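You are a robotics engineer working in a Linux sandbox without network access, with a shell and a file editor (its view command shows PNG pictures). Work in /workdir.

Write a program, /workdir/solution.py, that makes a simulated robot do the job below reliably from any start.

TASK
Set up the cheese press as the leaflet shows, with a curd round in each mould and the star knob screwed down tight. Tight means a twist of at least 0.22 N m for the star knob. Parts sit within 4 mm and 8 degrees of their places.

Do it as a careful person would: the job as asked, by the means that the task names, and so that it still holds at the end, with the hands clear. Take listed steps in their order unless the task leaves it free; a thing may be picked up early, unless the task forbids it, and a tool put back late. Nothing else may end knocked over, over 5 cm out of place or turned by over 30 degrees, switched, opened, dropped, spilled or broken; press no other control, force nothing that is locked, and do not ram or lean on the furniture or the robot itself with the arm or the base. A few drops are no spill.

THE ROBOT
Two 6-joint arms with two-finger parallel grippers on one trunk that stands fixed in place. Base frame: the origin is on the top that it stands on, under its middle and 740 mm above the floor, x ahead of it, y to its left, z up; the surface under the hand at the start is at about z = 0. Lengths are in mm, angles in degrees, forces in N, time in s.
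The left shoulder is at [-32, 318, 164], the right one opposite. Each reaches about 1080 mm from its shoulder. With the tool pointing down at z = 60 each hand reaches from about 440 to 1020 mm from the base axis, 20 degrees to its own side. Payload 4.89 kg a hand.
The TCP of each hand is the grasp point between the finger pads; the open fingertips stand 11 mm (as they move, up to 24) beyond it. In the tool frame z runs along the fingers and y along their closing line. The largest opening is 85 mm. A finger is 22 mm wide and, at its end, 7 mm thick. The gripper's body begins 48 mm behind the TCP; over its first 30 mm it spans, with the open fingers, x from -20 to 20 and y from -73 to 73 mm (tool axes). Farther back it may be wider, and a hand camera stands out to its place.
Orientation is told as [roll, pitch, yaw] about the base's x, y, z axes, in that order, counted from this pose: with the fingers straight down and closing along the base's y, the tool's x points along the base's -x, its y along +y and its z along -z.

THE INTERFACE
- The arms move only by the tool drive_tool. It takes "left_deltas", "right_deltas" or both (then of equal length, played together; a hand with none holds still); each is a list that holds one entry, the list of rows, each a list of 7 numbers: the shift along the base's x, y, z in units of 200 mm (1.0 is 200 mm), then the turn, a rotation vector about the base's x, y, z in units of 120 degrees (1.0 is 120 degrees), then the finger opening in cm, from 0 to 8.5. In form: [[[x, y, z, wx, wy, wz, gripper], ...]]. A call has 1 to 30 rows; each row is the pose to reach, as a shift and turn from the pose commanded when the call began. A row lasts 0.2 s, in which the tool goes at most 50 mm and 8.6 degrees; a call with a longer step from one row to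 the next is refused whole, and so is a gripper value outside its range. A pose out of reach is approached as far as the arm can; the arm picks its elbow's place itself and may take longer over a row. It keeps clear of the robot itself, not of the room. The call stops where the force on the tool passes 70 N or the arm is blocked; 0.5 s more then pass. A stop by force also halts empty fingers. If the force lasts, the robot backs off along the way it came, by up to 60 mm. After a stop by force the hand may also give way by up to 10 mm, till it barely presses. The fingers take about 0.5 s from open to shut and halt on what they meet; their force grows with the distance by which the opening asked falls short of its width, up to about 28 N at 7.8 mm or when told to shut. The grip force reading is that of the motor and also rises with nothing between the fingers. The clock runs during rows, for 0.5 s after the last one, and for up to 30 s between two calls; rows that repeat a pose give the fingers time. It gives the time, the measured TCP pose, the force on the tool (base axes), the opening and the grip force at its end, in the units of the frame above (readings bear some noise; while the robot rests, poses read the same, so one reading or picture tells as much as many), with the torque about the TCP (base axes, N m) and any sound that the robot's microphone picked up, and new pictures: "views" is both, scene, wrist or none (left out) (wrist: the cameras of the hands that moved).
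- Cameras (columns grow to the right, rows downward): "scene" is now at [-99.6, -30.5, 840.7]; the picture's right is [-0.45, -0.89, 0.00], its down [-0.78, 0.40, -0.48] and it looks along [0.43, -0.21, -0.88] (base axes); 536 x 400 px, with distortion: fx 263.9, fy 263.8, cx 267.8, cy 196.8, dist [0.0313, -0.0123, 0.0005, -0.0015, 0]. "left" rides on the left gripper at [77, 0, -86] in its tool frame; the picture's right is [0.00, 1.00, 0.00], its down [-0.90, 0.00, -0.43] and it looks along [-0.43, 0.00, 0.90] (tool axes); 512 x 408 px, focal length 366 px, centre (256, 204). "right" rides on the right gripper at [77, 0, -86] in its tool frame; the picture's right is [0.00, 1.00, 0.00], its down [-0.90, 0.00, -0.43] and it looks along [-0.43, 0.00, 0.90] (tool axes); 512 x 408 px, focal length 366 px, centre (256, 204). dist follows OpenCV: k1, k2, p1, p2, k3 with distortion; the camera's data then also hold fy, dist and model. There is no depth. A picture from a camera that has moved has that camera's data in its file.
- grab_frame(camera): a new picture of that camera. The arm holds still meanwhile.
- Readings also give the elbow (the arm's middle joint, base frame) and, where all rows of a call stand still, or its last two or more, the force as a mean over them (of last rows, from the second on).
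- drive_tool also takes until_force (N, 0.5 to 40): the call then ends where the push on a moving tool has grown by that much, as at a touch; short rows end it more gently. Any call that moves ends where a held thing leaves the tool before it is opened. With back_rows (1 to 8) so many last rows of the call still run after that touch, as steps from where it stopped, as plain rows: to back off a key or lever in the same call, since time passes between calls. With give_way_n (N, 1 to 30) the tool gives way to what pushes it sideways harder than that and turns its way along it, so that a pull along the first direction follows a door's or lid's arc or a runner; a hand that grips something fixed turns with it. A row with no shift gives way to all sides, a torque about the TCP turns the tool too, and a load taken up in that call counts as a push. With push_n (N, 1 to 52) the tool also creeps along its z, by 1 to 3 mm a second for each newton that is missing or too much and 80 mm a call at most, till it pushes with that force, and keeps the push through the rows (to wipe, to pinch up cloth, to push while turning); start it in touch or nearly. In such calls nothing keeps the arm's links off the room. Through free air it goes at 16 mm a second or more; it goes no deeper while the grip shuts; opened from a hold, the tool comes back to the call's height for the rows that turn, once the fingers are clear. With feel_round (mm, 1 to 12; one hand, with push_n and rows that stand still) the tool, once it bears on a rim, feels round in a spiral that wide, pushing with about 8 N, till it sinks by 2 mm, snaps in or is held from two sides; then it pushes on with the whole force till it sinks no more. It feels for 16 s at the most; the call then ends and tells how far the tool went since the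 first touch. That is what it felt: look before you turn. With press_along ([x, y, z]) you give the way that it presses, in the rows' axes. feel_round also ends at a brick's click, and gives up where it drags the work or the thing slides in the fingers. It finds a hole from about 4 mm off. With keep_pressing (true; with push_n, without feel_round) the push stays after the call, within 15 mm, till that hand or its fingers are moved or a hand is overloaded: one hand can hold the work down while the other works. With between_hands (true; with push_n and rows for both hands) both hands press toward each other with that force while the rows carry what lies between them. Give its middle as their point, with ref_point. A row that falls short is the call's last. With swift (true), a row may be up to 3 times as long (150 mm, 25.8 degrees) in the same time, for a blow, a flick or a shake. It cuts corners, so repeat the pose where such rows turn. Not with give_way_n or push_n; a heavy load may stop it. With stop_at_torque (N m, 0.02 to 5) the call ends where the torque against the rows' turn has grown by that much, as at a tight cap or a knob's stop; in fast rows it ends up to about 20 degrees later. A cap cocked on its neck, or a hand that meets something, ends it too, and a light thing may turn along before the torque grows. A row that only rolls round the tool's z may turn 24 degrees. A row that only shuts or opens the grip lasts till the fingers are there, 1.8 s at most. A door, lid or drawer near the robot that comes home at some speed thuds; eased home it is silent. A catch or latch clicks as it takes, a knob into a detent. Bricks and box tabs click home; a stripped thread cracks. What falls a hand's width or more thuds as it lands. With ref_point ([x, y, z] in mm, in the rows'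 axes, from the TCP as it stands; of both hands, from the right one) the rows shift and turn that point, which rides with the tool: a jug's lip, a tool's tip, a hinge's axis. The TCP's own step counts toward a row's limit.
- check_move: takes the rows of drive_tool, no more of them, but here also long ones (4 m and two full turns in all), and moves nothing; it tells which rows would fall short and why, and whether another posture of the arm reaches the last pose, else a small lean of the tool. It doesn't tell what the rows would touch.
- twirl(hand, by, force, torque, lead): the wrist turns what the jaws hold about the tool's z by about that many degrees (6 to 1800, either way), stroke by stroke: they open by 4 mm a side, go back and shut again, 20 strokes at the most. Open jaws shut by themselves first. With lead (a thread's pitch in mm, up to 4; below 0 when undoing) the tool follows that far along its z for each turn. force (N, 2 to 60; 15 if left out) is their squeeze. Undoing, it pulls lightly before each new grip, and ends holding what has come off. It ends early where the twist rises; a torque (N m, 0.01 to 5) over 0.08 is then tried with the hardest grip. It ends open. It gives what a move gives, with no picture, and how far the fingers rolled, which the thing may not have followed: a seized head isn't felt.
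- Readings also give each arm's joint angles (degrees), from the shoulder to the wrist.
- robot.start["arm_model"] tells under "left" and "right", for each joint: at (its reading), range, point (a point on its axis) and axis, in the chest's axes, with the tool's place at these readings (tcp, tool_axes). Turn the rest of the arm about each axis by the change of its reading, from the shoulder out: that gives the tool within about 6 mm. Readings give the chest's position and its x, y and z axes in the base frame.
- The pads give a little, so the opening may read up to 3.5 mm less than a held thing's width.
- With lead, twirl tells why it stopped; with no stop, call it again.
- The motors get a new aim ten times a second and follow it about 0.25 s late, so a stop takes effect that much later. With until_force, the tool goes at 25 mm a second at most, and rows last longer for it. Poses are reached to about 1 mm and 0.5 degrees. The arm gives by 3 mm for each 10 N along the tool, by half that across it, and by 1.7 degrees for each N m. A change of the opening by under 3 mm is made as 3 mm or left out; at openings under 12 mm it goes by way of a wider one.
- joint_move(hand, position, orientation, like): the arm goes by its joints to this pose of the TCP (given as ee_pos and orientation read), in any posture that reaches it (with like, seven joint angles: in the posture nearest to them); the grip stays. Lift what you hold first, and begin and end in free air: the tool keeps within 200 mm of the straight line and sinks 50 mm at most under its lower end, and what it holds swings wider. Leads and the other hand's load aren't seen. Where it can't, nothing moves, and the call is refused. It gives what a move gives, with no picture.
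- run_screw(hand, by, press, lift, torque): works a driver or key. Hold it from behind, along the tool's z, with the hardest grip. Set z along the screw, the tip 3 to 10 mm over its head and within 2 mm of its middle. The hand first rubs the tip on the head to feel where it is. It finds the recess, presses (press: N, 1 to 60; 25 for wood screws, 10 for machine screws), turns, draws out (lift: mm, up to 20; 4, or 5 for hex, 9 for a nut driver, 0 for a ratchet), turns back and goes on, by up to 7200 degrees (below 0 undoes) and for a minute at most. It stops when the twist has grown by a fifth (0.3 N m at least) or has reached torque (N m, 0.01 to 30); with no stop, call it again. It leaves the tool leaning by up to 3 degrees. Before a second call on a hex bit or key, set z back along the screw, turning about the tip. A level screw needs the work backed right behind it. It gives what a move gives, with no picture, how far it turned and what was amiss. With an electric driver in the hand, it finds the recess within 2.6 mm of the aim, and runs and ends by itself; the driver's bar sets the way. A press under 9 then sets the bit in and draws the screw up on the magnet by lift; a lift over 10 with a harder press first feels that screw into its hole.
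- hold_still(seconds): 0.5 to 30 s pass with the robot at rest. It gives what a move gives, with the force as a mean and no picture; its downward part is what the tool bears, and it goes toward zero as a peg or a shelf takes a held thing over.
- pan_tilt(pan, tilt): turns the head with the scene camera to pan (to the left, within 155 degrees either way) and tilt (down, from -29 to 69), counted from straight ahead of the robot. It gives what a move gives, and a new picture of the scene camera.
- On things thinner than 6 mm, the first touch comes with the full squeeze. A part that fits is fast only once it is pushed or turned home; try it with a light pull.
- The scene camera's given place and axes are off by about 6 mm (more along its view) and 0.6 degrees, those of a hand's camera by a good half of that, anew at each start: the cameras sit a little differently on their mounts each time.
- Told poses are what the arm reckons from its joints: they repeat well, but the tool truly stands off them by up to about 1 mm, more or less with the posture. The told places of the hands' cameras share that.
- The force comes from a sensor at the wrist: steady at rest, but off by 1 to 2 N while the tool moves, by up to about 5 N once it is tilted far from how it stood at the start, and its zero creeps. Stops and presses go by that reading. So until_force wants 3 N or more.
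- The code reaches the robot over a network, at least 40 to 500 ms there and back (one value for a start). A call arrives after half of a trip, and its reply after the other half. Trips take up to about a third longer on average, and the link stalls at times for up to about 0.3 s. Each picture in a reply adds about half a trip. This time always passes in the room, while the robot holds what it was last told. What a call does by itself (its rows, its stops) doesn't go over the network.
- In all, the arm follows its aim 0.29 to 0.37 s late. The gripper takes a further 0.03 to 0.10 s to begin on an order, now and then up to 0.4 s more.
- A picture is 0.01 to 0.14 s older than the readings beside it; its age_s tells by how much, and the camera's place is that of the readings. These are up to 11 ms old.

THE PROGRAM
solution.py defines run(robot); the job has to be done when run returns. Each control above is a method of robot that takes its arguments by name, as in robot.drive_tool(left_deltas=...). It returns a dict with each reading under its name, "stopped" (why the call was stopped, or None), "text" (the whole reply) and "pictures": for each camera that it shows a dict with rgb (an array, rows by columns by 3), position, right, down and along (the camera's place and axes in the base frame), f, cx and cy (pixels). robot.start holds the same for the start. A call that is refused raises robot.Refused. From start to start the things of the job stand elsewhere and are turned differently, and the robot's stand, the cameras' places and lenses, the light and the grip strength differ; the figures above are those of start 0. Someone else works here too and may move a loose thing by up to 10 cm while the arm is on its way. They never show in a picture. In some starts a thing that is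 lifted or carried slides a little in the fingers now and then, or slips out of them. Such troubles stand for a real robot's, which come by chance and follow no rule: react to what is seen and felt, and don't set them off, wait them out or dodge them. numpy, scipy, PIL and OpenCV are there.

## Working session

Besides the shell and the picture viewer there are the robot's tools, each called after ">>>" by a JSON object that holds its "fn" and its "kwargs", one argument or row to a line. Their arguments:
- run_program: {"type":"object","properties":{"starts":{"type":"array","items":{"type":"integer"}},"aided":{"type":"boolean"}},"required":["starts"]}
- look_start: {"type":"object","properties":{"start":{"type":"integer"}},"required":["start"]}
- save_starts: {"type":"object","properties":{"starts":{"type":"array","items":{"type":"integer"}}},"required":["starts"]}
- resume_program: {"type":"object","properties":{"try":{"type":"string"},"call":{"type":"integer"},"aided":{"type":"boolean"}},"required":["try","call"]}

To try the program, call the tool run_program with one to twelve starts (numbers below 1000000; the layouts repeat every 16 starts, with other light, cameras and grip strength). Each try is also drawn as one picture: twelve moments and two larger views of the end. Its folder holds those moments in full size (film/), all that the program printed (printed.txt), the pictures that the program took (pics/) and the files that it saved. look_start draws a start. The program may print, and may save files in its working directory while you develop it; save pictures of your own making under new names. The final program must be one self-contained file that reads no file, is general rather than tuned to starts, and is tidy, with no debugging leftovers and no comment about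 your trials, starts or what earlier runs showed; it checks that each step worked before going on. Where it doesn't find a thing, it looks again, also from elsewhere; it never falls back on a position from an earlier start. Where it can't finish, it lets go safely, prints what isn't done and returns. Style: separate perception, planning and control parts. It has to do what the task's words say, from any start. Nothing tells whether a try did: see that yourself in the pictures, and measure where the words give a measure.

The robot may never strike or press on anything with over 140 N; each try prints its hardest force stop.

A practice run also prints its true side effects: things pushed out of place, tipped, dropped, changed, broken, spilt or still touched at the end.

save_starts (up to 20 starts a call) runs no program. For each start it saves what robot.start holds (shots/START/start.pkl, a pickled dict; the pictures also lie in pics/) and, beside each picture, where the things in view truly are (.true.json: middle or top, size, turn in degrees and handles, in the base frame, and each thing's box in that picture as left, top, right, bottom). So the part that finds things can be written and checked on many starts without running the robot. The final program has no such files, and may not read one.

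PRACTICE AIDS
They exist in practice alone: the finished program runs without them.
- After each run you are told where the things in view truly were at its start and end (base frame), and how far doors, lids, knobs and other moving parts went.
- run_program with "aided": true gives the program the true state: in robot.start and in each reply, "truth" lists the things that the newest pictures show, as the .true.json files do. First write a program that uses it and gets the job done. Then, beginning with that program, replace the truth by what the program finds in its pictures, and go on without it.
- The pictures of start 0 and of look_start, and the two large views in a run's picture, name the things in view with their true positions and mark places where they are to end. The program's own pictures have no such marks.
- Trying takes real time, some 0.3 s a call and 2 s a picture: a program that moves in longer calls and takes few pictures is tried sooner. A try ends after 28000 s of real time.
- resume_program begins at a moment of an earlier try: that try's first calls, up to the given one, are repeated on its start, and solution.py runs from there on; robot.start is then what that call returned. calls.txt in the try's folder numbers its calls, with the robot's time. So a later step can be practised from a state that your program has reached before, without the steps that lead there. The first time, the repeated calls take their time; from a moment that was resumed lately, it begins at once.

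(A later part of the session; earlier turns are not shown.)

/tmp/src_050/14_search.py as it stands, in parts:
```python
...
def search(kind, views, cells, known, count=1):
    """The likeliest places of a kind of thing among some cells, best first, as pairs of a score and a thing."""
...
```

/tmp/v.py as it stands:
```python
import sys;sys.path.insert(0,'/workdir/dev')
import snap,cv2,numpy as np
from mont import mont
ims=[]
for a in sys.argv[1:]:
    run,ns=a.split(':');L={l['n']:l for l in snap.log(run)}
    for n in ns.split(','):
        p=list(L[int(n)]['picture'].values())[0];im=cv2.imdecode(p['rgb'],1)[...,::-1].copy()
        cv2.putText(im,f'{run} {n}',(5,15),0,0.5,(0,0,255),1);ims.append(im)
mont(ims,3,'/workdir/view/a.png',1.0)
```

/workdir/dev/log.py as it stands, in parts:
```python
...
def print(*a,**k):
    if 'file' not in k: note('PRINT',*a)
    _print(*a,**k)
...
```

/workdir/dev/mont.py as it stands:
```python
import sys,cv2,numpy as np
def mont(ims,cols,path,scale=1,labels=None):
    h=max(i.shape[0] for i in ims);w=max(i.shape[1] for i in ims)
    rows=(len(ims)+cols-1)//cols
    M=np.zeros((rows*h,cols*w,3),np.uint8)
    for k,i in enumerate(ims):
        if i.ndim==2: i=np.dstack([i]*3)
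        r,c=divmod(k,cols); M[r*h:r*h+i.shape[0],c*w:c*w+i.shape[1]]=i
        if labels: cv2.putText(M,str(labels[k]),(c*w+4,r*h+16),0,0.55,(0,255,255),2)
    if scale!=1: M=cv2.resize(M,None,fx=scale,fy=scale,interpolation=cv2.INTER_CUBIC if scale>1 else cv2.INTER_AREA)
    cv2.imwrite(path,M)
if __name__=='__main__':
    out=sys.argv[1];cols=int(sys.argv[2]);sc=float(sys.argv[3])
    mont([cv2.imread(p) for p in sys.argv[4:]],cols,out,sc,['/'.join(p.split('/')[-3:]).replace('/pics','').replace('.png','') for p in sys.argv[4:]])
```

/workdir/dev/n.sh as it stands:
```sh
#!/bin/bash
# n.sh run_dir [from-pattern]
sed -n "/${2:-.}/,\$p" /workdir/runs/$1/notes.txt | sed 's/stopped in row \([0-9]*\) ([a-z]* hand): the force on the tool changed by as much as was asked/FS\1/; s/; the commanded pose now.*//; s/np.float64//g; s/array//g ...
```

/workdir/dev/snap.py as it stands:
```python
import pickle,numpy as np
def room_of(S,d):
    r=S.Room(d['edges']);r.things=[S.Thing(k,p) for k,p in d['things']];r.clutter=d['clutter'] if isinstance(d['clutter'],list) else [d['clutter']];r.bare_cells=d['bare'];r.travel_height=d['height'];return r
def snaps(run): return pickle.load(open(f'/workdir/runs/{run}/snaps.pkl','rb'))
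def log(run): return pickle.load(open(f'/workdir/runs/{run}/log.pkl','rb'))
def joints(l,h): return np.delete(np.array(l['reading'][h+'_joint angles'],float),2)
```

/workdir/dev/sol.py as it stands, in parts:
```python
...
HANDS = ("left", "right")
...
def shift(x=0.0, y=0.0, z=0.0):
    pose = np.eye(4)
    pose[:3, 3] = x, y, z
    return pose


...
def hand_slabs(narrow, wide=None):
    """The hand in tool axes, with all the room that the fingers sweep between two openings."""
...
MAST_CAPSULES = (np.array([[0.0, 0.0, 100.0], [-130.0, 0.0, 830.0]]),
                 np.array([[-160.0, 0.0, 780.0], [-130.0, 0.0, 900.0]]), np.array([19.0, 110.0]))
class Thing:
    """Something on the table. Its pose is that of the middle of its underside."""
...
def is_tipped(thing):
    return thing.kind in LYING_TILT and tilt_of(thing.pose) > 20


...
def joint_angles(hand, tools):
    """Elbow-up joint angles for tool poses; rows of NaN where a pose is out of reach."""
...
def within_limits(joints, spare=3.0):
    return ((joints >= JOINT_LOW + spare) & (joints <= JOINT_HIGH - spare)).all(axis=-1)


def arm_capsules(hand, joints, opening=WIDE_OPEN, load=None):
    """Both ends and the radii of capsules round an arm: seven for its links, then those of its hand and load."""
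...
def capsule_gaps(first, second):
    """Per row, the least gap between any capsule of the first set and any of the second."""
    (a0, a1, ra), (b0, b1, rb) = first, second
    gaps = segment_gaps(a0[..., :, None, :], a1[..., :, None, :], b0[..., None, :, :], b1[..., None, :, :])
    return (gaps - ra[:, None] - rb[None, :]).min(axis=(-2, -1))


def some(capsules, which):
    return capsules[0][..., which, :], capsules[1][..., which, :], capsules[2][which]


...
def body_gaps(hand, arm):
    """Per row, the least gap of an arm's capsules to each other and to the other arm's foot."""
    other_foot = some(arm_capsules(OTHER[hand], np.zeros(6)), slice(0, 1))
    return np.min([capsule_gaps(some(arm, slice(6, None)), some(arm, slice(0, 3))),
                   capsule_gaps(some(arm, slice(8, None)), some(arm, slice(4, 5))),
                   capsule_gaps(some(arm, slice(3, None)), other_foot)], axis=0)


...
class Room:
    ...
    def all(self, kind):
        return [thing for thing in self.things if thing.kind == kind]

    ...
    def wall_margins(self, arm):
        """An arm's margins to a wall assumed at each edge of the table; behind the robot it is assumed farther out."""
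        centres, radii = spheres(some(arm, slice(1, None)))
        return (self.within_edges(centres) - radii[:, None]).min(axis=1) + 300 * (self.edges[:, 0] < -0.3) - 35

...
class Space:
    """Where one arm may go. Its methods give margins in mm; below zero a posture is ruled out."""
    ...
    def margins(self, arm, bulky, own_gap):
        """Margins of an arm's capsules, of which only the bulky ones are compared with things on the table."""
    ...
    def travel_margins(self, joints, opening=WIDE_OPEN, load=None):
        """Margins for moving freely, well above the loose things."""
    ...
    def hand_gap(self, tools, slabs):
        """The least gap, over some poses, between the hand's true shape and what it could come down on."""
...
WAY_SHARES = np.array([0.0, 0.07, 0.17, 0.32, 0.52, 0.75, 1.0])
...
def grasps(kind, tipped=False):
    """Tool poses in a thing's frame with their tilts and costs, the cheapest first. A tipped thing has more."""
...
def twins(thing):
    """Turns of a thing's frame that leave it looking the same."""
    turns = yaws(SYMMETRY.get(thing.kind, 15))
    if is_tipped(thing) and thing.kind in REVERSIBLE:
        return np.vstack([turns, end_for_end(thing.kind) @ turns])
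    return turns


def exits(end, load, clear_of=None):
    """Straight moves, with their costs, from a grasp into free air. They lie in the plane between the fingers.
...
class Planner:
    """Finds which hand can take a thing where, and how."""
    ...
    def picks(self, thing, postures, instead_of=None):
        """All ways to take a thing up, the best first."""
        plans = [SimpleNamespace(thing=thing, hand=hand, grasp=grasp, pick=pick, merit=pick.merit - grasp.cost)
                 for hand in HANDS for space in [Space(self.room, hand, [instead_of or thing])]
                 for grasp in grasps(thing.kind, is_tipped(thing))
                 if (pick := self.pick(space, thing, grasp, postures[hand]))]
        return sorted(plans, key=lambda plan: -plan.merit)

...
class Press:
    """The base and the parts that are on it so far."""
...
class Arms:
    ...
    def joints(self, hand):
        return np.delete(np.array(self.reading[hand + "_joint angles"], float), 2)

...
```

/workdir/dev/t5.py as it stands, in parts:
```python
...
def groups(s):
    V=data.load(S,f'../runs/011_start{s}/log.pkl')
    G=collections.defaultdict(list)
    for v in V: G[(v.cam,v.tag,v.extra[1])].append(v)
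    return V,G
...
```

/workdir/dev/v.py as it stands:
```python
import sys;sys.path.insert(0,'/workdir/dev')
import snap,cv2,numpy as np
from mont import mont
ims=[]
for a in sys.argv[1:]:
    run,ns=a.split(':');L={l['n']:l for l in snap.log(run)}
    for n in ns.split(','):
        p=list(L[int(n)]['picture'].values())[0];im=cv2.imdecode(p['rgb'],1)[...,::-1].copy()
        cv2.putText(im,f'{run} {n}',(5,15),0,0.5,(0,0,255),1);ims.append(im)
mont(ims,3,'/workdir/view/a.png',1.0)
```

>>> {"fn": "run_program", "kwargs": {
  "starts": [88,89,90,91,93,95,96,97]
}}

```text
start 88: the program ran to its end; ended at 814 s after 330 calls; force stops 0; side effects: none; picture: runs/050_start88/film.png
truly, at the start (base frame, mm): drip pan middle [248.0, 253.0, 12.0], turned 4.0 degrees; cheese mould middle [238.0, 366.0, 28.0], turned 82.0 degrees; curd round middle [125.0, -177.0, 29.0], turned -91.0 degrees; wooden follower middle [102.0, 14.0, 26.0], turned -83.0 degrees; cheese mould middle [467.0, 245.0, 28.0], turned -91.0 degrees; curd round middle [105.0, 95.0, 23.0], turned 159.0 degrees; wooden follower middle [260.0, -179.0, 26.0], turned -89.0 degrees; press bar middle [436.0, 36.0, 8.0], turned -145.0 degrees; press spring middle [357.0, -85.0, 15.0], turned 29.0 degrees; thrust washer middle [525.0, -255.0, 5.0], turned 8.0 degrees; star knob middle [268.0, -306.0, 11.0], turned -139.0 degrees; mortar middle [769.0, -545.0, 45.0], turned -20.0 degrees; leaflet middle [672.0, 103.0, 133.0], turned -78.0 degrees; drying board middle [354.0, -220.0, 14.0], turned -90.0 degrees; press base middle [234.0, 50.0, 91.0], turned -90.0 degrees
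truly, at the end (base frame, mm): drip pan middle [233.0, 50.0, 37.0], turned 90.0 degrees; cheese mould middle [234.0, 102.0, 57.0], turned -98.0 degrees; wooden follower middle [234.0, 102.0, 104.0], turned -24.0 degrees; cheese mould middle [233.0, -2.0, 57.0], turned 180.0 degrees; curd round middle [235.0, 101.0, 55.0], turned 143.0 degrees; wooden follower middle [234.0, -3.0, 104.0], turned -74.0 degrees; press bar middle [234.0, 50.0, 120.0], turned -90.0 degrees; press spring middle [235.0, 51.0, 143.0], turned -31.0 degrees; star knob middle [234.0, 50.0, 178.0], turned 60.0 degrees; press base middle [234.0, 51.0, 91.0], turned -90.0 degrees; cheese slate middle [147.0, -193.0, 3.0], turned -100.0 degrees; drying board middle [354.0, -220.0, 14.0], turned -90.0 degrees
Setback: the hand was stopped on its way to the pan.
The press is set up and its knob is tight.

start 89: the simulator could not run this start; take another

start 90: the program ran to its end; ended at 797 s after 312 calls; force stops 0; side effects: none; picture: runs/050_start90/film.png
truly, at the start (base frame, mm): drip pan middle [25.0, 169.0, 12.0], turned -179.0 degrees; cheese mould middle [451.0, -135.0, 28.0], turned -152.0 degrees; wooden follower middle [279.0, -220.0, 26.0], turned -90.0 degrees; cheese mould middle [327.0, 200.0, 28.0], turned -83.0 degrees; curd round middle [547.0, -311.0, 23.0], turned -106.0 degrees; wooden follower middle [-4.0, -181.0, 26.0], turned 55.0 degrees; press bar middle [355.0, -44.0, 8.0], turned -91.0 degrees; thrust washer middle [426.0, -337.0, 5.0], turned 5.0 degrees; drying board middle [354.0, -320.0, 14.0], turned -90.0 degrees; leaflet middle [754.0, -12.0, 133.0], turned -85.0 degrees; press base middle [234.0, -50.0,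 91.0], turned -90.0 degrees; mortar middle [769.0, -645.0, 45.0], turned -20.0 degrees; cheese slate middle [194.0, -288.0, 3.0], turned -90.0 degrees
truly, at the end (base frame, mm): drip pan middle [234.0, -49.0, 37.0], turned 90.0 degrees; cheese mould middle [234.0, 3.0, 57.0], turned -92.0 degrees; wooden follower middle [233.0, -101.0, 104.0], turned -75.0 degrees; cheese mould middle [233.0, -101.0, 57.0], turned -83.0 degrees; curd round middle [234.0, 2.0, 55.0], turned -72.0 degrees; wooden follower middle [234.0, 3.0, 104.0], turned 41.0 degrees; press bar middle [233.0, -49.0, 120.0], turned -90.0 degrees; press spring middle [235.0, -50.0, 143.0], turned 90.0 degrees; star knob middle [234.0, -50.0, 178.0], turned 171.0 degrees; press base middle [234.0, -50.0, 91.0], turned -90.0 degrees; cheese slate middle [194.0, -287.0, 3.0], turned -90.0 degrees; drying board middle [354.0, -320.0, 14.0], turned -90.0 degrees
The press is set up and its knob is tight.

start 91: the program ran to its end; ended at 900 s after 318 calls; force stops 0; side effects: none; picture: runs/050_start91/film.png
truly, at the start (base frame, mm): drip pan middle [60.0, 251.0, 12.0], turned 169.0 degrees; cheese mould middle [276.0, 191.0, 28.0], turned -52.0 degrees; wooden follower middle [292.0, -432.0, 26.0], turned 59.0 degrees; cheese mould middle [422.0, 233.0, 28.0], turned 58.0 degrees; curd round middle [-31.0, -301.0, 23.0], turned -179.0 degrees; wooden follower middle [229.0, -255.0, 26.0], turned -90.0 degrees; press bar middle [372.0, -62.0, 8.0], turned 68.0 degrees; press spring middle [284.0, -97.0, 15.0], turned 84.0 degrees; thrust washer middle [221.0, -167.0, 5.0], turned 95.0 degrees; star knob middle [7.0, -105.0, 11.0], turned 59.0 degrees; leaflet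 middle [680.0, -50.0, 133.0], turned -73.0 degrees; mortar middle [719.0, -595.0, 45.0], turned -20.0 degrees
truly, at the end (base frame, mm): drip pan middle [184.0, 1.0, 37.0], turned -90.0 degrees; cheese mould middle [184.0, 52.0, 57.0], turned 159.0 degrees; curd round middle [182.0, -49.0, 56.0], turned -153.0 degrees; cheese mould middle [183.0, -51.0, 57.0], turned 163.0 degrees; curd round middle [-15.0, -302.0, 22.0], turned 141.0 degrees; thrust washer middle [221.0, -167.0, 5.0], turned 95.0 degrees; star knob middle [7.0, -105.0, 11.0], turned 59.0 degrees; cheese slate middle [144.0, -237.0, 3.0], turned -90.0 degrees; press base middle [184.0, 0.0, 91.0], turned -90.0 degrees
A rest was left out: the left arm did not get through.
A rest was left out: there is no free way for the left arm.
A rest was left out: the left arm did not get through.
A viewpoint was left out: there is no free way for the right arm.
A viewpoint was left out: there is no free way for the right arm.
A viewpoint was left out: there is no free way for the right arm.
Setback: there is no free way for the left arm.
Setback: there is no free way for the left arm.
Setback: the curd has slipped out of the fingers.
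Setback: no hand can take the curd as it was seen.
Setback: no hand can take the curd as it was seen.
Setback: no hand can take the curd as it was seen.
Setback: no hand can take the curd as it was seen.
Setback: no hand can take the curd as it was seen.
Setback: no hand can take the curd as it was seen.
Setback: no hand can take the curd as it was seen.
Setback: no hand can take the curd as it was seen.
Setback: no hand can take the curd as it was seen.
Setback: no hand can take the curd as it was seen.
Setback: no hand can take the curd as it was seen.
Setback: no hand can take the curd as it was seen.
Setback: no hand can take the curd as it was seen.
Stopped: the curd could not be fitted. Not done: curd, follower, follower, bar, spring, washer, knob.

start 93: the program ran to its end; ended at 940 s after 320 calls; force stops 0; side effects: none; picture: runs/050_start93/film.png
truly, at the start (base frame, mm): drip pan middle [5.0, -223.0, 12.0], turned 60.0 degrees; cheese mould middle [322.0, -92.0, 28.0], turned 39.0 degrees; curd round middle [382.0, -500.0, 29.0], turned -137.0 degrees; wooden follower middle [452.0, -227.0, 26.0], turned -55.0 degrees; cheese mould middle [165.0, -21.0, 28.0], turned -100.0 degrees; curd round middle [417.0, -565.0, 27.0], turned -10.0 degrees; wooden follower middle [597.0, -266.0, 26.0], turned 31.0 degrees; press bar middle [415.0, -133.0, 8.0], turned -114.0 degrees; star knob middle [460.0, -346.0, 19.0], turned 63.0 degrees; leaflet middle [666.0, -4.0, 133.0], turned -58.0 degrees; press base middle [272.0, -294.0, 91.0], turned -45.0 degrees
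truly, at the end (base frame, mm): drip pan middle [270.0, -293.0, 37.0], turned 135.0 degrees; cheese mould middle [233.0, -256.0, 57.0], turned 70.0 degrees; wooden follower middle [307.0, -331.0, 105.0], turned -56.0 degrees; cheese mould middle [307.0, -330.0, 57.0], turned 170.0 degrees; curd round middle [232.0, -254.0, 55.0], turned 49.0 degrees; wooden follower middle [234.0, -256.0, 104.0], turned 46.0 degrees; press bar middle [271.0, -294.0, 120.0], turned 134.0 degrees; press spring middle [272.0, -292.0, 143.0], turned 143.0 degrees; star knob middle [271.0, -293.0, 178.0], turned -5.0 degrees; press base middle [271.0, -293.0, 91.0], turned -45.0 degrees; cheese slate middle [413.0, -488.0, 3.0], turned -46.0 degrees; drying board middle [540.0, -385.0, 14.0], turned -38.0 degrees
The press is set up and its knob is tight.

start 95: the program ran to its end; ended at 791 s after 317 calls; force stops 0; side effects: none; picture: runs/050_start95/film.png
truly, at the start (base frame, mm): drip pan middle [-4.0, -222.0, 12.0], turned -119.0 degrees; cheese mould middle [329.0, 3.0, 28.0], turned -68.0 degrees; curd round middle [517.0, -164.0, 23.0], turned 54.0 degrees; wooden follower middle [458.0, -117.0, 26.0], turned 44.0 degrees; cheese mould middle [223.0, 59.0, 28.0], turned -156.0 degrees; curd round middle [553.0, -495.0, 23.0], turned 119.0 degrees; wooden follower middle [665.0, -182.0, 26.0], turned 145.0 degrees; press bar middle [333.0, -121.0, 8.0], turned 128.0 degrees; press spring middle [436.0, -246.0, 15.0], turned -178.0 degrees; star knob middle [662.0, -438.0, 11.0], turned -176.0 degrees; leaflet middle [520.0, 146.0, 133.0], turned -64.0 degrees; cheese slate middle [411.0, -420.0, 3.0], turned -45.0 degrees; drying board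 middle [547.0, -330.0, 14.0], turned -45.0 degrees; press base middle [272.0, -223.0, 91.0], turned -45.0 degrees
truly, at the end (base frame, mm): drip pan middle [271.0, -224.0, 37.0], turned 135.0 degrees; cheese mould middle [234.0, -187.0, 57.0], turned -38.0 degrees; curd round middle [307.0, -259.0, 55.0], turned 52.0 degrees; wooden follower middle [234.0, -187.0, 104.0], turned 44.0 degrees; cheese mould middle [307.0, -261.0, 57.0], turned 99.0 degrees; wooden follower middle [307.0, -261.0, 104.0], turned 161.0 degrees; press bar middle [271.0, -225.0, 120.0], turned 135.0 degrees; press spring middle [270.0, -224.0, 143.0], turned -178.0 degrees; thrust washer middle [271.0, -225.0, 163.0], turned -98.0 degrees; star knob middle [271.0, -224.0, 178.0], turned 114.0 degrees; press base middle [271.0, -224.0, 91.0], turned -45.0 degrees; cheese slate middle [411.0, -420.0, 3.0], turned -45.0 degrees; drying board middle [547.0, -330.0, 14.0], turned -45.0 degrees
A viewpoint was left out: the left arm did not get through.
The press is set up and its knob is tight.

start 96: the program ran to its end; ended at 929 s after 340 calls; force stops 0; side effects: none; picture: runs/050_start96/film.png
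truly, at the start (base frame, mm): drip pan middle [60.0, -118.0, 12.0], turned 53.0 degrees; cheese mould middle [268.0, -57.0, 28.0], turned -157.0 degrees; curd round middle [384.0, -526.0, 29.0], turned -169.0 degrees; wooden follower middle [420.0, -155.0, 26.0], turned 22.0 degrees; cheese mould middle [303.0, 35.0, 28.0], turned 138.0 degrees; curd round middle [690.0, -471.0, 23.0], turned 179.0 degrees; wooden follower middle [597.0, -561.0, 26.0], turned 71.0 degrees; press bar middle [358.0, -102.0, 8.0], turned 38.0 degrees; press spring middle [362.0, -217.0, 15.0], turned -99.0 degrees; thrust washer middle [436.0, -573.0, 11.0], turned -108.0 degrees; star knob middle [465.0, -336.0, 11.0], turned -60.0 degrees; cheese slate middle [399.0, -516.0, 3.0], turned -40.0 degrees; leaflet middle [705.0, -54.0, 133.0], turned -45.0 degrees; drying board middle [561.0, -376.0, 14.0], turned -35.0 degrees; press base middle [271.0, -294.0, 91.0], turned -45.0 degrees
truly, at the end (base frame, mm): drip pan middle [271.0, -294.0, 37.0], turned -45.0 degrees; cheese mould middle [307.0, -330.0, 57.0], turned -127.0 degrees; curd round middle [235.0, -255.0, 56.0], turned -154.0 degrees; wooden follower middle [235.0, -256.0, 105.0], turned 22.0 degrees; cheese mould middle [235.0, -256.0, 57.0], turned -57.0 degrees; wooden follower middle [307.0, -331.0, 104.0], turned 86.0 degrees; press bar middle [271.0, -295.0, 120.0], turned -46.0 degrees; press spring middle [271.0, -294.0, 143.0], turned -85.0 degrees; star knob middle [271.0, -294.0, 178.0], turned 154.0 degrees; press base middle [271.0, -294.0, 91.0], turned -45.0 degrees; cheese slate middle [399.0, -516.0, 3.0], turned -40.0 degrees; drying board middle [561.0, -376.0, 14.0], turned -35.0 degrees
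A rest was left out: there is no free way for the right arm.
A rest was left out: there is no free way for the right arm.
A rest was left out: there is no free way for the right arm.
Setback: the follower is not between the fingers.
The press is set up and its knob is tight.

start 97: the program ran to its end; ended at 908 s after 330 calls; force stops 0; side effects: none; picture: runs/050_start97/film.png
truly, at the start (base frame, mm): drip pan middle [32.0, -204.0, 12.0], turned -123.0 degrees; cheese mould middle [386.0, -204.0, 28.0], turned 121.0 degrees; wooden follower middle [357.0, -455.0, 26.0], turned -46.0 degrees; cheese mould middle [230.0, -20.0, 28.0], turned 175.0 degrees; curd round middle [297.0, -609.0, 26.0], turned -36.0 degrees; wooden follower middle [695.0, -275.0, 26.0], turned 32.0 degrees; press bar middle [358.0, -67.0, 8.0], turned -142.0 degrees; press spring middle [429.0, -102.0, 15.0], turned -50.0 degrees; thrust washer middle [523.0, -216.0, 5.0], turned 44.0 degrees; star knob middle [542.0, -562.0, 11.0], turned -142.0 degrees; leaflet middle [558.0, 143.0, 133.0], turned -33.0 degrees; cheese slate middle [313.0, -550.0, 3.0], turned -39.0 degrees; press base middle [272.0, -294.0, 91.0], turned -45.0 degrees
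truly, at the end (base frame, mm): drip pan middle [270.0, -294.0, 37.0], turned -45.0 degrees; cheese mould middle [307.0, -330.0, 57.0], turned 61.0 degrees; curd round middle [234.0, -257.0, 55.0], turned -102.0 degrees; wooden follower middle [307.0, -331.0, 104.0], turned 14.0 degrees; cheese mould middle [234.0, -256.0, 57.0], turned -110.0 degrees; wooden follower middle [234.0, -257.0, 104.0], turned 46.0 degrees; press bar middle [271.0, -295.0, 120.0], turned 134.0 degrees; press spring middle [271.0, -295.0, 143.0], turned -49.0 degrees; thrust washer middle [270.0, -295.0, 163.0], turned 14.0 degrees; star knob middle [271.0, -294.0, 178.0], turned 123.0 degrees; press base middle [271.0, -294.0, 91.0], turned -45.0 degrees; cheese slate middle [313.0, -550.0, 3.0], turned -39.0 degrees; drying board middle [547.0, -400.0, 14.0], turned -45.0 degrees
A viewpoint was left out: there is no free way for the left arm.
A rest was left out: there is no free way for the right arm.
A rest was left out: there is no free way for the right arm.
A rest was left out: there is no free way for the right arm.
The press is set up and its knob is tight.
```

```bash
cd /workdir/dev; ./n.sh 050_start91 "STEP curd" 190 | sed -n 18,75p; cat t34.py
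```

```text
167@451 held [0.68, 0.61, 0.68, 0.61] 6 0.68 [-0.5 0.1 0. ] [0. 0. -0.] 43.7
169@454 held [0.7, 0.61, 0.7, 0.61] 6 0.7 [0.1 0.5 -0. ] [-0. 0. 0.] 43.7
169@454 guide mould 0.93 [0.5 2. 0. ]
172@461 held [0.73, 0.63, 0.73, 0.63] 6 0.73 [0.3 -0. 0. ] [-0. 0. 0.] 43.7
174@465 lowered 43.5 -0.8
175@467 lowered 30.5 0.8
176@469 lowered 20.5 -0.2
177@470 grip {} z 110.1 F [0.2, 0.3, 0.2] T [-0.04, -0.02, 0.02] w 57.7 0.1 
179@473 placed 1 0.65 [-0.6 1. -0.4] [0.1 -0.3 0. ] [0.94]
179@473 STEP curd
179@473 plan curd left 0 1 30 53
179@473 rest right [-144. -22. 62. 40. 90. 5.5] -10
183@486 locate curd [[0.73, 0.73], [0.69, 0.73], [0.69, 0.73], [0.69, 0.73], [0.69, 0.73], [0.69, 0.73], [0.69, 0.73]]
183@486 hover curd 3.5 [-30.8 -299.8 -0.1] 0.0
186@492 down 0.71 [-0.1 -0.1 0.1]
187@494 grip {} z 57.3 F [-0.5, 0.1, 0.3] T [-0.01, -0.08, 0.04] w 52.4 0.0 
188@495 grip {} z 57.3 F [-0.3, -0.1, 0.2] T [0.01, -0.04, 0.04] w 49.6 0.1 
189@496 grip {} z 57.5 F [-0.3, -0.2, 0.9] T [0.03, -0.05, 0.04] w 45.0 1.2 
190@498 grip {} z 56.9 F [-0.1, 0.6, -0.1] T [-0.04, -0.06, 0.03] w 44.0 0.2 stopped in row 1 (left hand): the held thing left the tool; the commanded pose is now the measured one 
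191@499 grip {} z 56.9 F [0.1, 0.2, -0.7] T [0.0, -0.03, 0.03] w 44.0 0.9 
193@501 held [0.07, -0.02, 0.08, 0.02] 80 0.08 [0.3 0.3 -0. ] [0. -0. -0.] 43.7
194@504 grip {} z 147.6 F [-0.4, 0.6, -0.7] T [-0.06, -0.08, 0.03] w 57.7 0.1 
194@504 PRINT Setback: the curd has slipped out of the fingers.
200@513 locate curd [[0.41, 0.41], [0.57, 0.42], [0.77, 0.66], [0.69, 0.66], [0.69, 0.66], [0.69, 0.66], [0.69, 0.66], [0.73, 0.66], [0.73, 0.66], [0.73, 0.66], [0.73, 0.66], [0.73, 0.66], [
200@513 find 150.0 left 3 []
200@513 plan curd left push [-21.9 -40.4 0. ] 30 12
200@513 rest right [-160. -22. 62. 40. 90. 5.2] 72
203@526 locate curd [[0.75, 0.75], [0.71, 0.75], [0.71, 0.75], [0.71, 0.75], [0.71, 0.75], [0.71, 0.75], [0.71, 0.75]]
203@526 hover curd 1.3 [-26.7 -268. 24.1] 90.0
207@538 plan curd left push [-46. -2.1 0. ] 30 12
209@542 locate curd [[0.38, 0.38], [0.51, 0.55], [0.35, 0.39], [0.35, 0.39], [0.26, 0.3], [0.52, 0.56], [0.52, 0.56]]
209@542 hover curd 18.8 [-47.8 -290.4 24. ] 90.0
209@542 plan curd left push [-13.8 -43.9 -0. ] 30 12
211@549 locate curd [[0.7, 0.7], [0.66, 0.7], [0.66, 0.7], [0.66, 0.7], [0.66, 0.7], [0.66, 0.7], [0.66, 0.7]]
211@549 hover curd 2.1 [-49.2 -290.5 23.9] 90.0
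215@560 plan curd left push [-15.9 -43.2 -0. ] 30 12
217@563 locate curd [[0.68, 0.68], [0.68, 0.76], [0.66, 0.74], [0.67, 0.75], [0.58, 0.66], [0.64, 0.68], [0.64, 0.68], [0.64, 0.68], [0.64, 0.68], [0.64, 0.68], [0.64, 0.68]]
217@563 hover curd 2.5 [-60.6 -322. 23.9] 90.0
221@576 plan curd left push [55.7 44. 0. ] 30 12
223@582 locate curd [[0.6, 0.6], [0.42, 0.26], [0.71, 0.61], [0.63, 0.61], [0.63, 0.61], [0.63, 0.61], [0.7, 0.64], [0.69, 0.63], [0.66, 0.6], [0.67, 0.61], [0.68, 0.62], [0.7, 0.64]]
223@582 hover curd 2.0 [-71.5 -353.8 23.7] 90.0
227@596 plan curd left push [45.4 7.4 0. ] 30 -4
229@601 locate curd [[0.33, 0.33], [0.45, 0.31], [0.68, 0.58], [0.64, 0.58], [0.64, 0.58], [0.66, 0.59], [0.67, 0.6], [0.64, 0.58], [0.64, 0.58]]
229@601 hover curd 15.8 [-28.4 -318.3 23.7] 90.0
236@623 locate curd [[0.66, 0.66], [0.47, 0.29], [0.55, 0.42], [0.58, 0.66], [0.58, 0.66], [0.58, 0.66], [0.62, 0.66], [0.62, 0.66], [0.62, 0.66], [0.62, 0.66], [0.62, 0.66], [0.62, 0.66]]
236@623 PRINT Setback: no hand can take the curd as it was seen.
242@644 locate curd [[0.67, 0.67], [0.46, 0.29], [0.52, 0.39], [0.59, 0.67], [0.59, 0.67], [0.59, 0.67], [0.63, 0.67], [0.63, 0.67], [0.63, 0.67], [0.63, 0.67], [0.63, 0.67], [0.63, 0.67]]
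242@644 PRINT Setback: no hand can take the curd as it was seen.
249@667 locate curd [[0.68, 0.68], [0.43, 0.26], [0.55, 0.42], [0.6, 0.68], [0.6, 0.68], [0.6, 0.68], [0.6, 0.68], [0.64, 0.68], [0.64, 0.68], [0.64, 0.68], [0.64, 0.68], [0.64, 0.68], [0.64
249@667 PRINT Setback: no hand can take the curd as it was seen.
256@689 locate curd [[0.68, 0.68], [0.48, 0.3], [0.56, 0.42], [0.6, 0.68], [0.6, 0.68], [0.6, 0.68], [0.64, 0.68], [0.64, 0.68], [0.64, 0.68], [0.64, 0.68], [0.64, 0.68], [0.64, 0.68]]
256@689 PRINT Setback: no hand can take the curd as it was seen.
262@709 locate curd [[0.65, 0.65], [0.43, 0.26], [0.53, 0.4], [0.57, 0.65], [0.57, 0.65], [0.58, 0.66], [0.61, 0.65], [0.61, 0.65], [0.62, 0.66], [0.62, 0.66], [0.62, 0.66], [0.62, 0.66]]
262@709 PRINT Setback: no hand can take the curd as it was seen.
269@731 locate curd [[0.67, 0.67], [0.45, 0.28], [0.52, 0.39], [0.59, 0.67], [0.59, 0.67], [0.59, 0.67], [0.63, 0.67], [0.63, 0.67], [0.62, 0.66], [0.62, 0.66], [0.63, 0.67], [0.62, 0.66]]
269@731 PRINT Setback: no hand can take the curd as it was seen.
276@754 locate curd [[0.65, 0.65], [0.45, 0.28], [0.52, 0.39], [0.58, 0.66], [0.58, 0.66], [0.58, 0.66], [0.58, 0.66], [0.62, 0.66], [0.62, 0.66], [0.62, 0.66], [0.62, 0.66], [0.62, 0.66], [
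276@754 PRINT Setback: no hand can take the curd as it was seen.
import sys;sys.path.insert(0,'/workdir/dev')
import snap,numpy as np,sol as S,cv2
np.set_printoptions(precision=1,suppress=True,linewidth=200)
ims=[]
for a in sys.argv[1:]:
    run,n=a.split(':');l={l['n']:l for l in snap.log(run)}[int(n)]
    im=np.full((600,600,3),255,np.uint8);c=np.array(l['reading'][list(l['picture'])[0]+'_ee_pos'][:2])
    P=lambda p:(int(300-(p[1]-c[1])),int(300-(p[0]-c[0])))
    for h,col in (('right',(255,0,0)),('left',(0,150,0))):
        o,e,r=S.arm_capsules(h,snap.joints(l,h))
        print(h,snap.joints(l,h),l['reading'][h+'_ee_pos'],l['reading'][h+'_orientation'])
        for i,(p,q,rr) in enumerate(zip(o[0],e[0],r)):
            if min(p[2],q[2])-rr<260:
                for t in np.linspace(0,1,5): cv2.circle(im,P(p+t*(q-p)),int(rr),col,1)
    for k,p in l['things']:
        for q in S.Thing(k,p).points(): cv2.circle(im,P(q),0,(0,0,255),-1)
        if k in('pan','base'): print(k,p[:3,3],S.yaw_of(p))
    cv2.circle(im,P(c),4,(0,0,0),-1)
    ims.append(im)
cv2.imwrite('/workdir/view/a.png',np.hstack(ims))
```

```bash
cd /workdir/dev; export OMP_NUM_THREADS=1 OPENBLAS_NUM_THREADS=1; python3 v.py 050_start91:183,186,193,203,229,236; grep -n "PRINT\|rest " ../runs/050_start91/notes.txt | head -24 | cut -c1-150; grep "^\(18[3-9]\|19[0-4]\|20[4-7]\|21[2-5]\)@" ../runs/050_start91/notes.txt | grep feel | cut -c1-200
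```

```text
1:44@106 rest left [   0.   -5.   40.   35.   90. -120.] -81
5:47@116 PRINT A rest was left out: the left arm did not get through.
6:47@116 rest left [  16.   -5.   40.   35.   90. -120.] -81
9:49@119 PRINT A rest was left out: there is no free way for the left arm.
10:49@119 rest left [   0.  -22.   62.   40.   90. -120.] -81
14:52@127 PRINT A rest was left out: the left arm did not get through.
15:58@136 PRINT A viewpoint was left out: there is no free way for the right arm.
16:58@136 PRINT A viewpoint was left out: there is no free way for the right arm.
17:58@136 PRINT A viewpoint was left out: there is no free way for the right arm.
18:61@166 rest left [   0.   -5.   40.   35.   90. -120.] -78
19:75@225 rest right [  0. -22.  62.  40.  90. 120.] -84
22:88@251 rest left [160.  -12.  100.   88.   90.  111.1] -41
81:149@383 rest right [-144.   -22.    62.    40.    90.     5.6] -84
82:151@392 PRINT Setback: there is no free way for the left arm.
84:151@392 PRINT Setback: there is no free way for the left arm.
86:151@392 rest right [ 80.  -22.   62.   40.   90.    5.8] -25
87:153@423 rest right [ 96.  -22.   62.   40.   90.    5.6] 60
112:179@473 rest right [-144.   -22.    62.    40.    90.     5.5] -10
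124:194@504 PRINT Setback: the curd has slipped out of the fingers.
128:200@513 rest right [-160.   -22.    62.    40.    90.     5.2] 72
155:236@623 PRINT Setback: no hand can take the curd as it was seen.
157:242@644 PRINT Setback: no hand can take the curd as it was seen.
159:249@667 PRINT Setback: no hand can take the curd as it was seen.
161:256@689 PRINT Setback: no hand can take the curd as it was seen.
185@492        feel {'until_force': 5.0} z 57.2 F [-0.3, -0.2, 0.2] T [0.04, -0.06, 0.04] w 68.5 0.1  
205@533        feel {'until_force': 5.0} z 26.4 F [0.1, 0.3, -0.5] T [-0.04, -0.01, 0.05] w 0.0 23.3  
206@536        feel {'until_force': 8.0} z 26.3 F [1.1, 1.3, -0.7] T [-0.14, 0.09, 0.03] w 0.0 24.2  
213@555        feel {'until_force': 5.0} z 27.3 F [0.2, 0.1, -0.1] T [0.0, -0.03, 0.03] w 0.0 24.0  
214@558        feel {'until_force': 8.0} z 28.1 F [0.3, 1.2, 0.3] T [-0.1, 0.04, 0.02] w 0.0 23.8  
```

View /workdir/view/a.png

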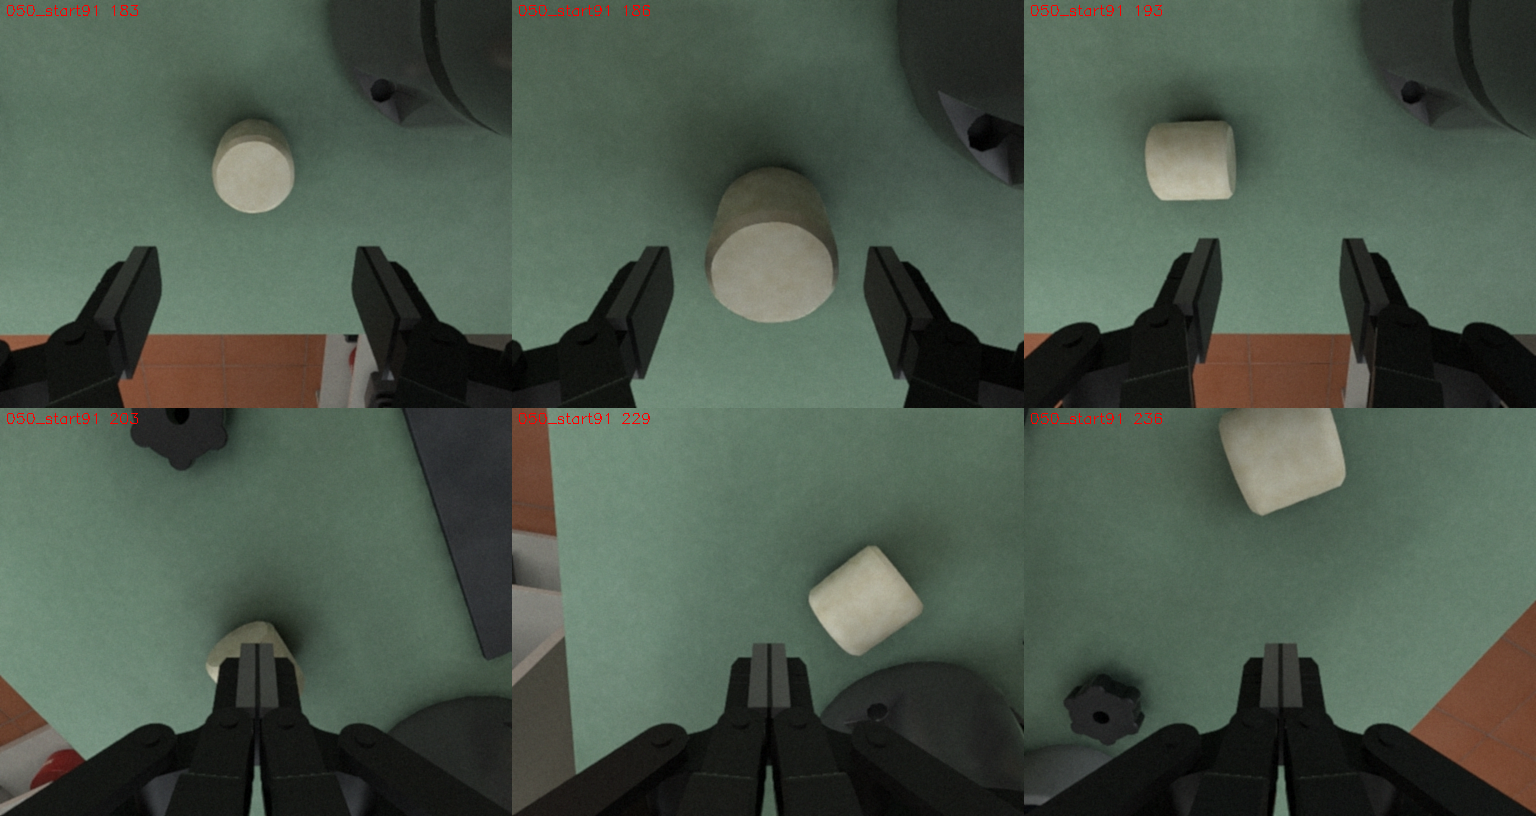

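```bash
cd /workdir/dev; export OMP_NUM_THREADS=1 OPENBLAS_NUM_THREADS=1; cat > t44.py <<'E'
import glob,os,re
import numpy as np
rows=[]
for d in sorted(glob.glob('/workdir/runs/0[345]*_start*')):
    run=os.path.basename(d)
    if int(run[:3])<37 or not os.path.exists(d+'/notes.txt'): continue
    N=open(d+'/notes.txt').read().split('\n');kind=None
    for i,l in enumerate(N):
        m=re.search(r' plan (\w+) (\w+) (\S+)',l)
        if m: kind,hand,tilt=m.groups()
        if ' down ' in l and ' grip ' in N[i+1]:
            j=i+1
            while ' grip ' in N[j+1] : j+=1
            m=re.search(r'w ([\d.]+) ([\d.]+)',N[j]);w,f=map(float,m.groups())
            k=j+1;slip=False
            while k<len(N) and not re.search(r' plan |STEP',N[k]):
                slip|='slipped' in N[k];k+=1
            rows.append((kind,run,hand,tilt,w,f,j-i,slip))
for kind in ('pan','mould','curd','follower','bar','spring','washer','knob'):
    R=[r for r in rows if r[0]==kind];print(kind,len(R),sum(r[-1] for r in R))
R=[r for r in rows if r[0]=='curd']
for lo,hi in ((0,.8),(.8,1.2),(1.2,1.6),(1.6,2),(2,2.4),(2.4,9)):
    Q=[r for r in R if lo<=r[5]<hi];print(lo,hi,len(Q),sum(r[-1] for r in Q))
for r in R:
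    if r[-1]: print(r)
E
python3 t44.py
```

```text
pan 82 7
mould 149 5
curd 152 14
follower 136 2
bar 70 3
spring 67 0
washer 71 4
knob 70 0
0 0.8 1 0
0.8 1.2 7 1
1.2 1.6 21 1
1.6 2 51 3
2 2.4 40 5
2.4 9 30 2
('curd', '037_start33', 'right', '0', 42.8, 11.2, 3, True)
('curd', '037_start33', 'right', '0', 44.8, 4.1, 4, True)
('curd', '037_start33', 'right', '0', 42.4, 10.0, 3, True)
('curd', '041_start40', 'right', '0', 42.8, 2.1, 5, True)
('curd', '041_start41', 'right', '0', 44.0, 1.7, 5, True)
('curd', '043_start48', 'right', '0', 44.2, 1.2, 5, True)
('curd', '043_start52', 'right', '0', 42.8, 2.3, 5, True)
('curd', '047_start72', 'right', '0', 42.9, 2.2, 5, True)
('curd', '047_start86', 'right', '0', 43.2, 1.6, 5, True)
('curd', '048_start102', 'right', '0', 44.0, 1.9, 5, True)
('curd', '048_start92', 'left', '0', 42.8, 2.5, 5, True)
('curd', '049_start108', 'right', '0', 43.2, 2.2, 5, True)
('curd', '049_start99', 'left', '0', 43.9, 2.1, 5, True)
('curd', '050_start91', 'left', '0', 44.0, 0.9, 5, True)
```

```bash
cd /workdir/dev; export OMP_NUM_THREADS=1 OPENBLAS_NUM_THREADS=1; cat > t45.py <<'E'
import sys,snap,numpy as np,sol as S
from sol import *
np.set_printoptions(precision=0,suppress=True,linewidth=200)
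def state(run,n):
    l={l['n']:l for l in snap.log(run)}[n];sn=snap.snaps(run);d=sn[max(k for k in sn if k<=n)]
    room=snap.room_of(S,d);old=list(room.things);room.things=[Thing(k,p) for k,p in l['things']]
    press=Press();press.base=room.all('base')[0]
    for key,i in d['parts'].items(): press.parts[key]=min(room.all(key[0]),key=lambda t:np.linalg.norm(t.middle-old[i].middle))
    return room,press,{h:snap.joints(l,h) for h in HANDS}
if __name__=='__main__':
    room,press,post=state(sys.argv[1],int(sys.argv[2]));kind=sys.argv[3]
    t=[t for t in room.all(kind) if t not in press.parts.values()][0];print(t.middle,t.pose[:3,2]*100)
    for hand in HANDS:
        sp=Space(room,hand,[t])
        for g in grasps(kind,is_tipped(t)):
            load=Thing(kind,inverse(g.pose))
            for i,pose in enumerate(t.pose@twins(t)):
                end=pose@g.pose
                if not (abs(end[2,1])<0.1 and end[2,2]<-0.65): continue
                for out,cost in exits(end,load):
                    tools=np.array([shift(*(s*out))@end for s in WAY_SHARES]);j=joint_angles(hand,tools)
                    if not within_limits(j).all(): continue
                    arm=arm_capsules(hand,j)
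                    m1=sp.margins(arm,slice(1,7),own_gap=16.0).min();m2=sp.travel_margins(j[-1],8,load)[0]
                    print(hand,g.tilt,i,out,'J',j[0],'way',round(m1),'body',round(body_gaps(hand,arm).min()),'mast',round(capsule_gaps(some(arm,slice(2,None)),MAST_CAPSULES).min()),'wall',round(room.wall_margins(arm).min()),'top',round(m2),'hand',round(sp.hand_gap(tools,hand_slabs(48,68)),1))
    pl=Planner(room);print([(p.hand,p.grasp.tilt,round(p.merit)) for p in pl.picks(t,post)])
E
python3 t45.py 050_start91 203 curd | cut -c1-170
```

```text
[ -29. -245.   24.] [ -3. 100.   0.]
left 45.0 12 [-0. -0. 89.] J [ 85.  38. 120. 204.  88.  -2.] way -69 body 102 mast -55 wall 227 top -69 hand 1.6
left 45.0 12 [-2. 89. 89.] J [ 85.  38. 120. 204.  88.  -2.] way -70 body 102 mast -56 wall 227 top -70 hand -1.8
left 45.0 12 [ -3. 106.  89.] J [ 85.  38. 120. 204.  88.  -2.] way -74 body 102 mast -60 wall 227 top -74 hand -10.8
left 45.0 12 [-0. 16. 89.] J [ 85.  38. 120. 204.  88.  -2.] way -70 body 102 mast -56 wall 227 top -70 hand 1.6
left -45.0 24 [-0. -0. 89.] J [87. 64. 37. 56. 91. -1.] way -61 body -23 mast -47 wall 226 top -54 hand 30.0
left -45.0 24 [  0. -16.  89.] J [87. 64. 37. 56. 91. -1.] way -71 body -23 mast -57 wall 219 top -71 hand 30.0
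left 90.0 12 [-0. -0. 89.] J [ 86.  35.  92. 127.  90.  -2.] way 30 body 71 mast 75 wall 227 top 12 hand 30.0
left 90.0 12 [  2. -62.  89.] J [ 86.  35.  92. 127.  90.  -2.] way 10 body 26 mast 75 wall 226 top 4 hand 30.0
left 90.0 12 [-2. 62. 89.] J [ 86.  35.  92. 127.  90.  -2.] way 2 body 71 mast 16 wall 227 top 2 hand 30.0
right -45.0 0 [ 0.  0. 89.] J [ 83.   5. 139.  99.  96.  -6.] way -23 body 90 mast -9 wall 188 top -21 hand 30.0
right -45.0 0 [-0. 16. 89.] J [ 83.   5. 139.  99.  96.  -6.] way -36 body 102 mast -22 wall 205 top -36 hand 30.0
right -45.0 0 [ -3. 106.  89.] J [ 83.   5. 139.  99.  96.  -6.] way -74 body 102 mast -60 wall 237 top -74 hand 30.0
right -45.0 0 [-2. 89. 89.] J [ 83.   5. 139.  99.  96.  -6.] way -70 body 102 mast -56 wall 237 top -70 hand 30.0
[('left', 90.0, -16)]
```

```bash
cd /workdir/dev; export OMP_NUM_THREADS=1 OPENBLAS_NUM_THREADS=1; python3 t45.py 050_start91 242 curd | cut -c1-170
```

```text
[ -14. -301.   23.] [63. 78. -0.]
left 45.0 12 [-0.  0. 90.] J [ 73.  40. 108. 178.  54. -47.] way -29 body 20 mast 46 wall 235 top 12 hand 30.0
left 45.0 12 [57. 70. 90.] J [ 73.  40. 108. 178.  54. -47.] way -33 body 20 mast 46 wall 235 top 12 hand 30.0
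left 45.0 12 [68. 83. 90.] J [ 73.  40. 108. 178.  54. -47.] way -34 body 20 mast 46 wall 235 top 12 hand 30.0
left 45.0 12 [10. 12. 90.] J [ 73.  40. 108. 178.  54. -47.] way -29 body 20 mast 46 wall 235 top 12 hand 30.0
left -45.0 0 [ 0. -0. 90.] J [ 73.  40. 108. 178.  54. 133.] way -29 body 20 mast 46 wall 235 top 12 hand 30.0
left -45.0 0 [10. 12. 90.] J [ 73.  40. 108. 178.  54. 133.] way -29 body 20 mast 46 wall 235 top 12 hand 30.0
left -45.0 0 [68. 83. 90.] J [ 73.  40. 108. 178.  54. 133.] way -34 body 20 mast 46 wall 235 top 12 hand 30.0
left -45.0 0 [57. 70. 90.] J [ 73.  40. 108. 178.  54. 133.] way -33 body 20 mast 46 wall 235 top 12 hand 30.0
left 90.0 12 [-0.  0. 90.] J [ 85.  41.  81. 123.  90. -44.] way -13 body 3 mast 52 wall 227 top -18 hand 30.0
left 90.0 12 [-40. -49.  90.] J [ 85.  41.  81. 123.  90. -44.] way -25 body -9 mast 48 wall 225 top -28 hand 30.0
left 90.0 12 [40. 49. 90.] J [ 85.  41.  81. 123.  90. -44.] way -13 body 3 mast 52 wall 227 top 12 hand 30.0
left 90.0 36 [ 0. -0. 90.] J [ 85.  41.  81. 123.  90. 136.] way -13 body 3 mast 52 wall 227 top -18 hand 30.0
left 90.0 36 [40. 49. 90.] J [ 85.  41.  81. 123.  90. 136.] way -13 body 3 mast 52 wall 227 top 12 hand 30.0
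left 90.0 36 [-40. -49.  90.] J [ 85.  41.  81. 123.  90. 136.] way -25 body -9 mast 48 wall 225 top -28 hand 30.0
right -45.0 0 [ 0. -0. 90.] J [ 50. -12. 154.  96.  90.  -0.] way -33 body -17 mast 139 wall 103 top -47 hand 30.0
right -45.0 0 [10. 12. 90.] J [ 50. -12. 154.  96.  90.  -0.] way -32 body -16 mast 139 wall 119 top -35 hand 30.0
right -45.0 0 [68. 83. 90.] J [ 50. -12. 154.  96.  90.  -0.] way -32 body -16 mast 113 wall 183 top 12 hand 30.0
right -45.0 0 [57. 70. 90.] J [ 50. -12. 154.  96.  90.  -0.] way -32 body -16 mast 122 wall 180 top 12 hand 30.0
[]
```

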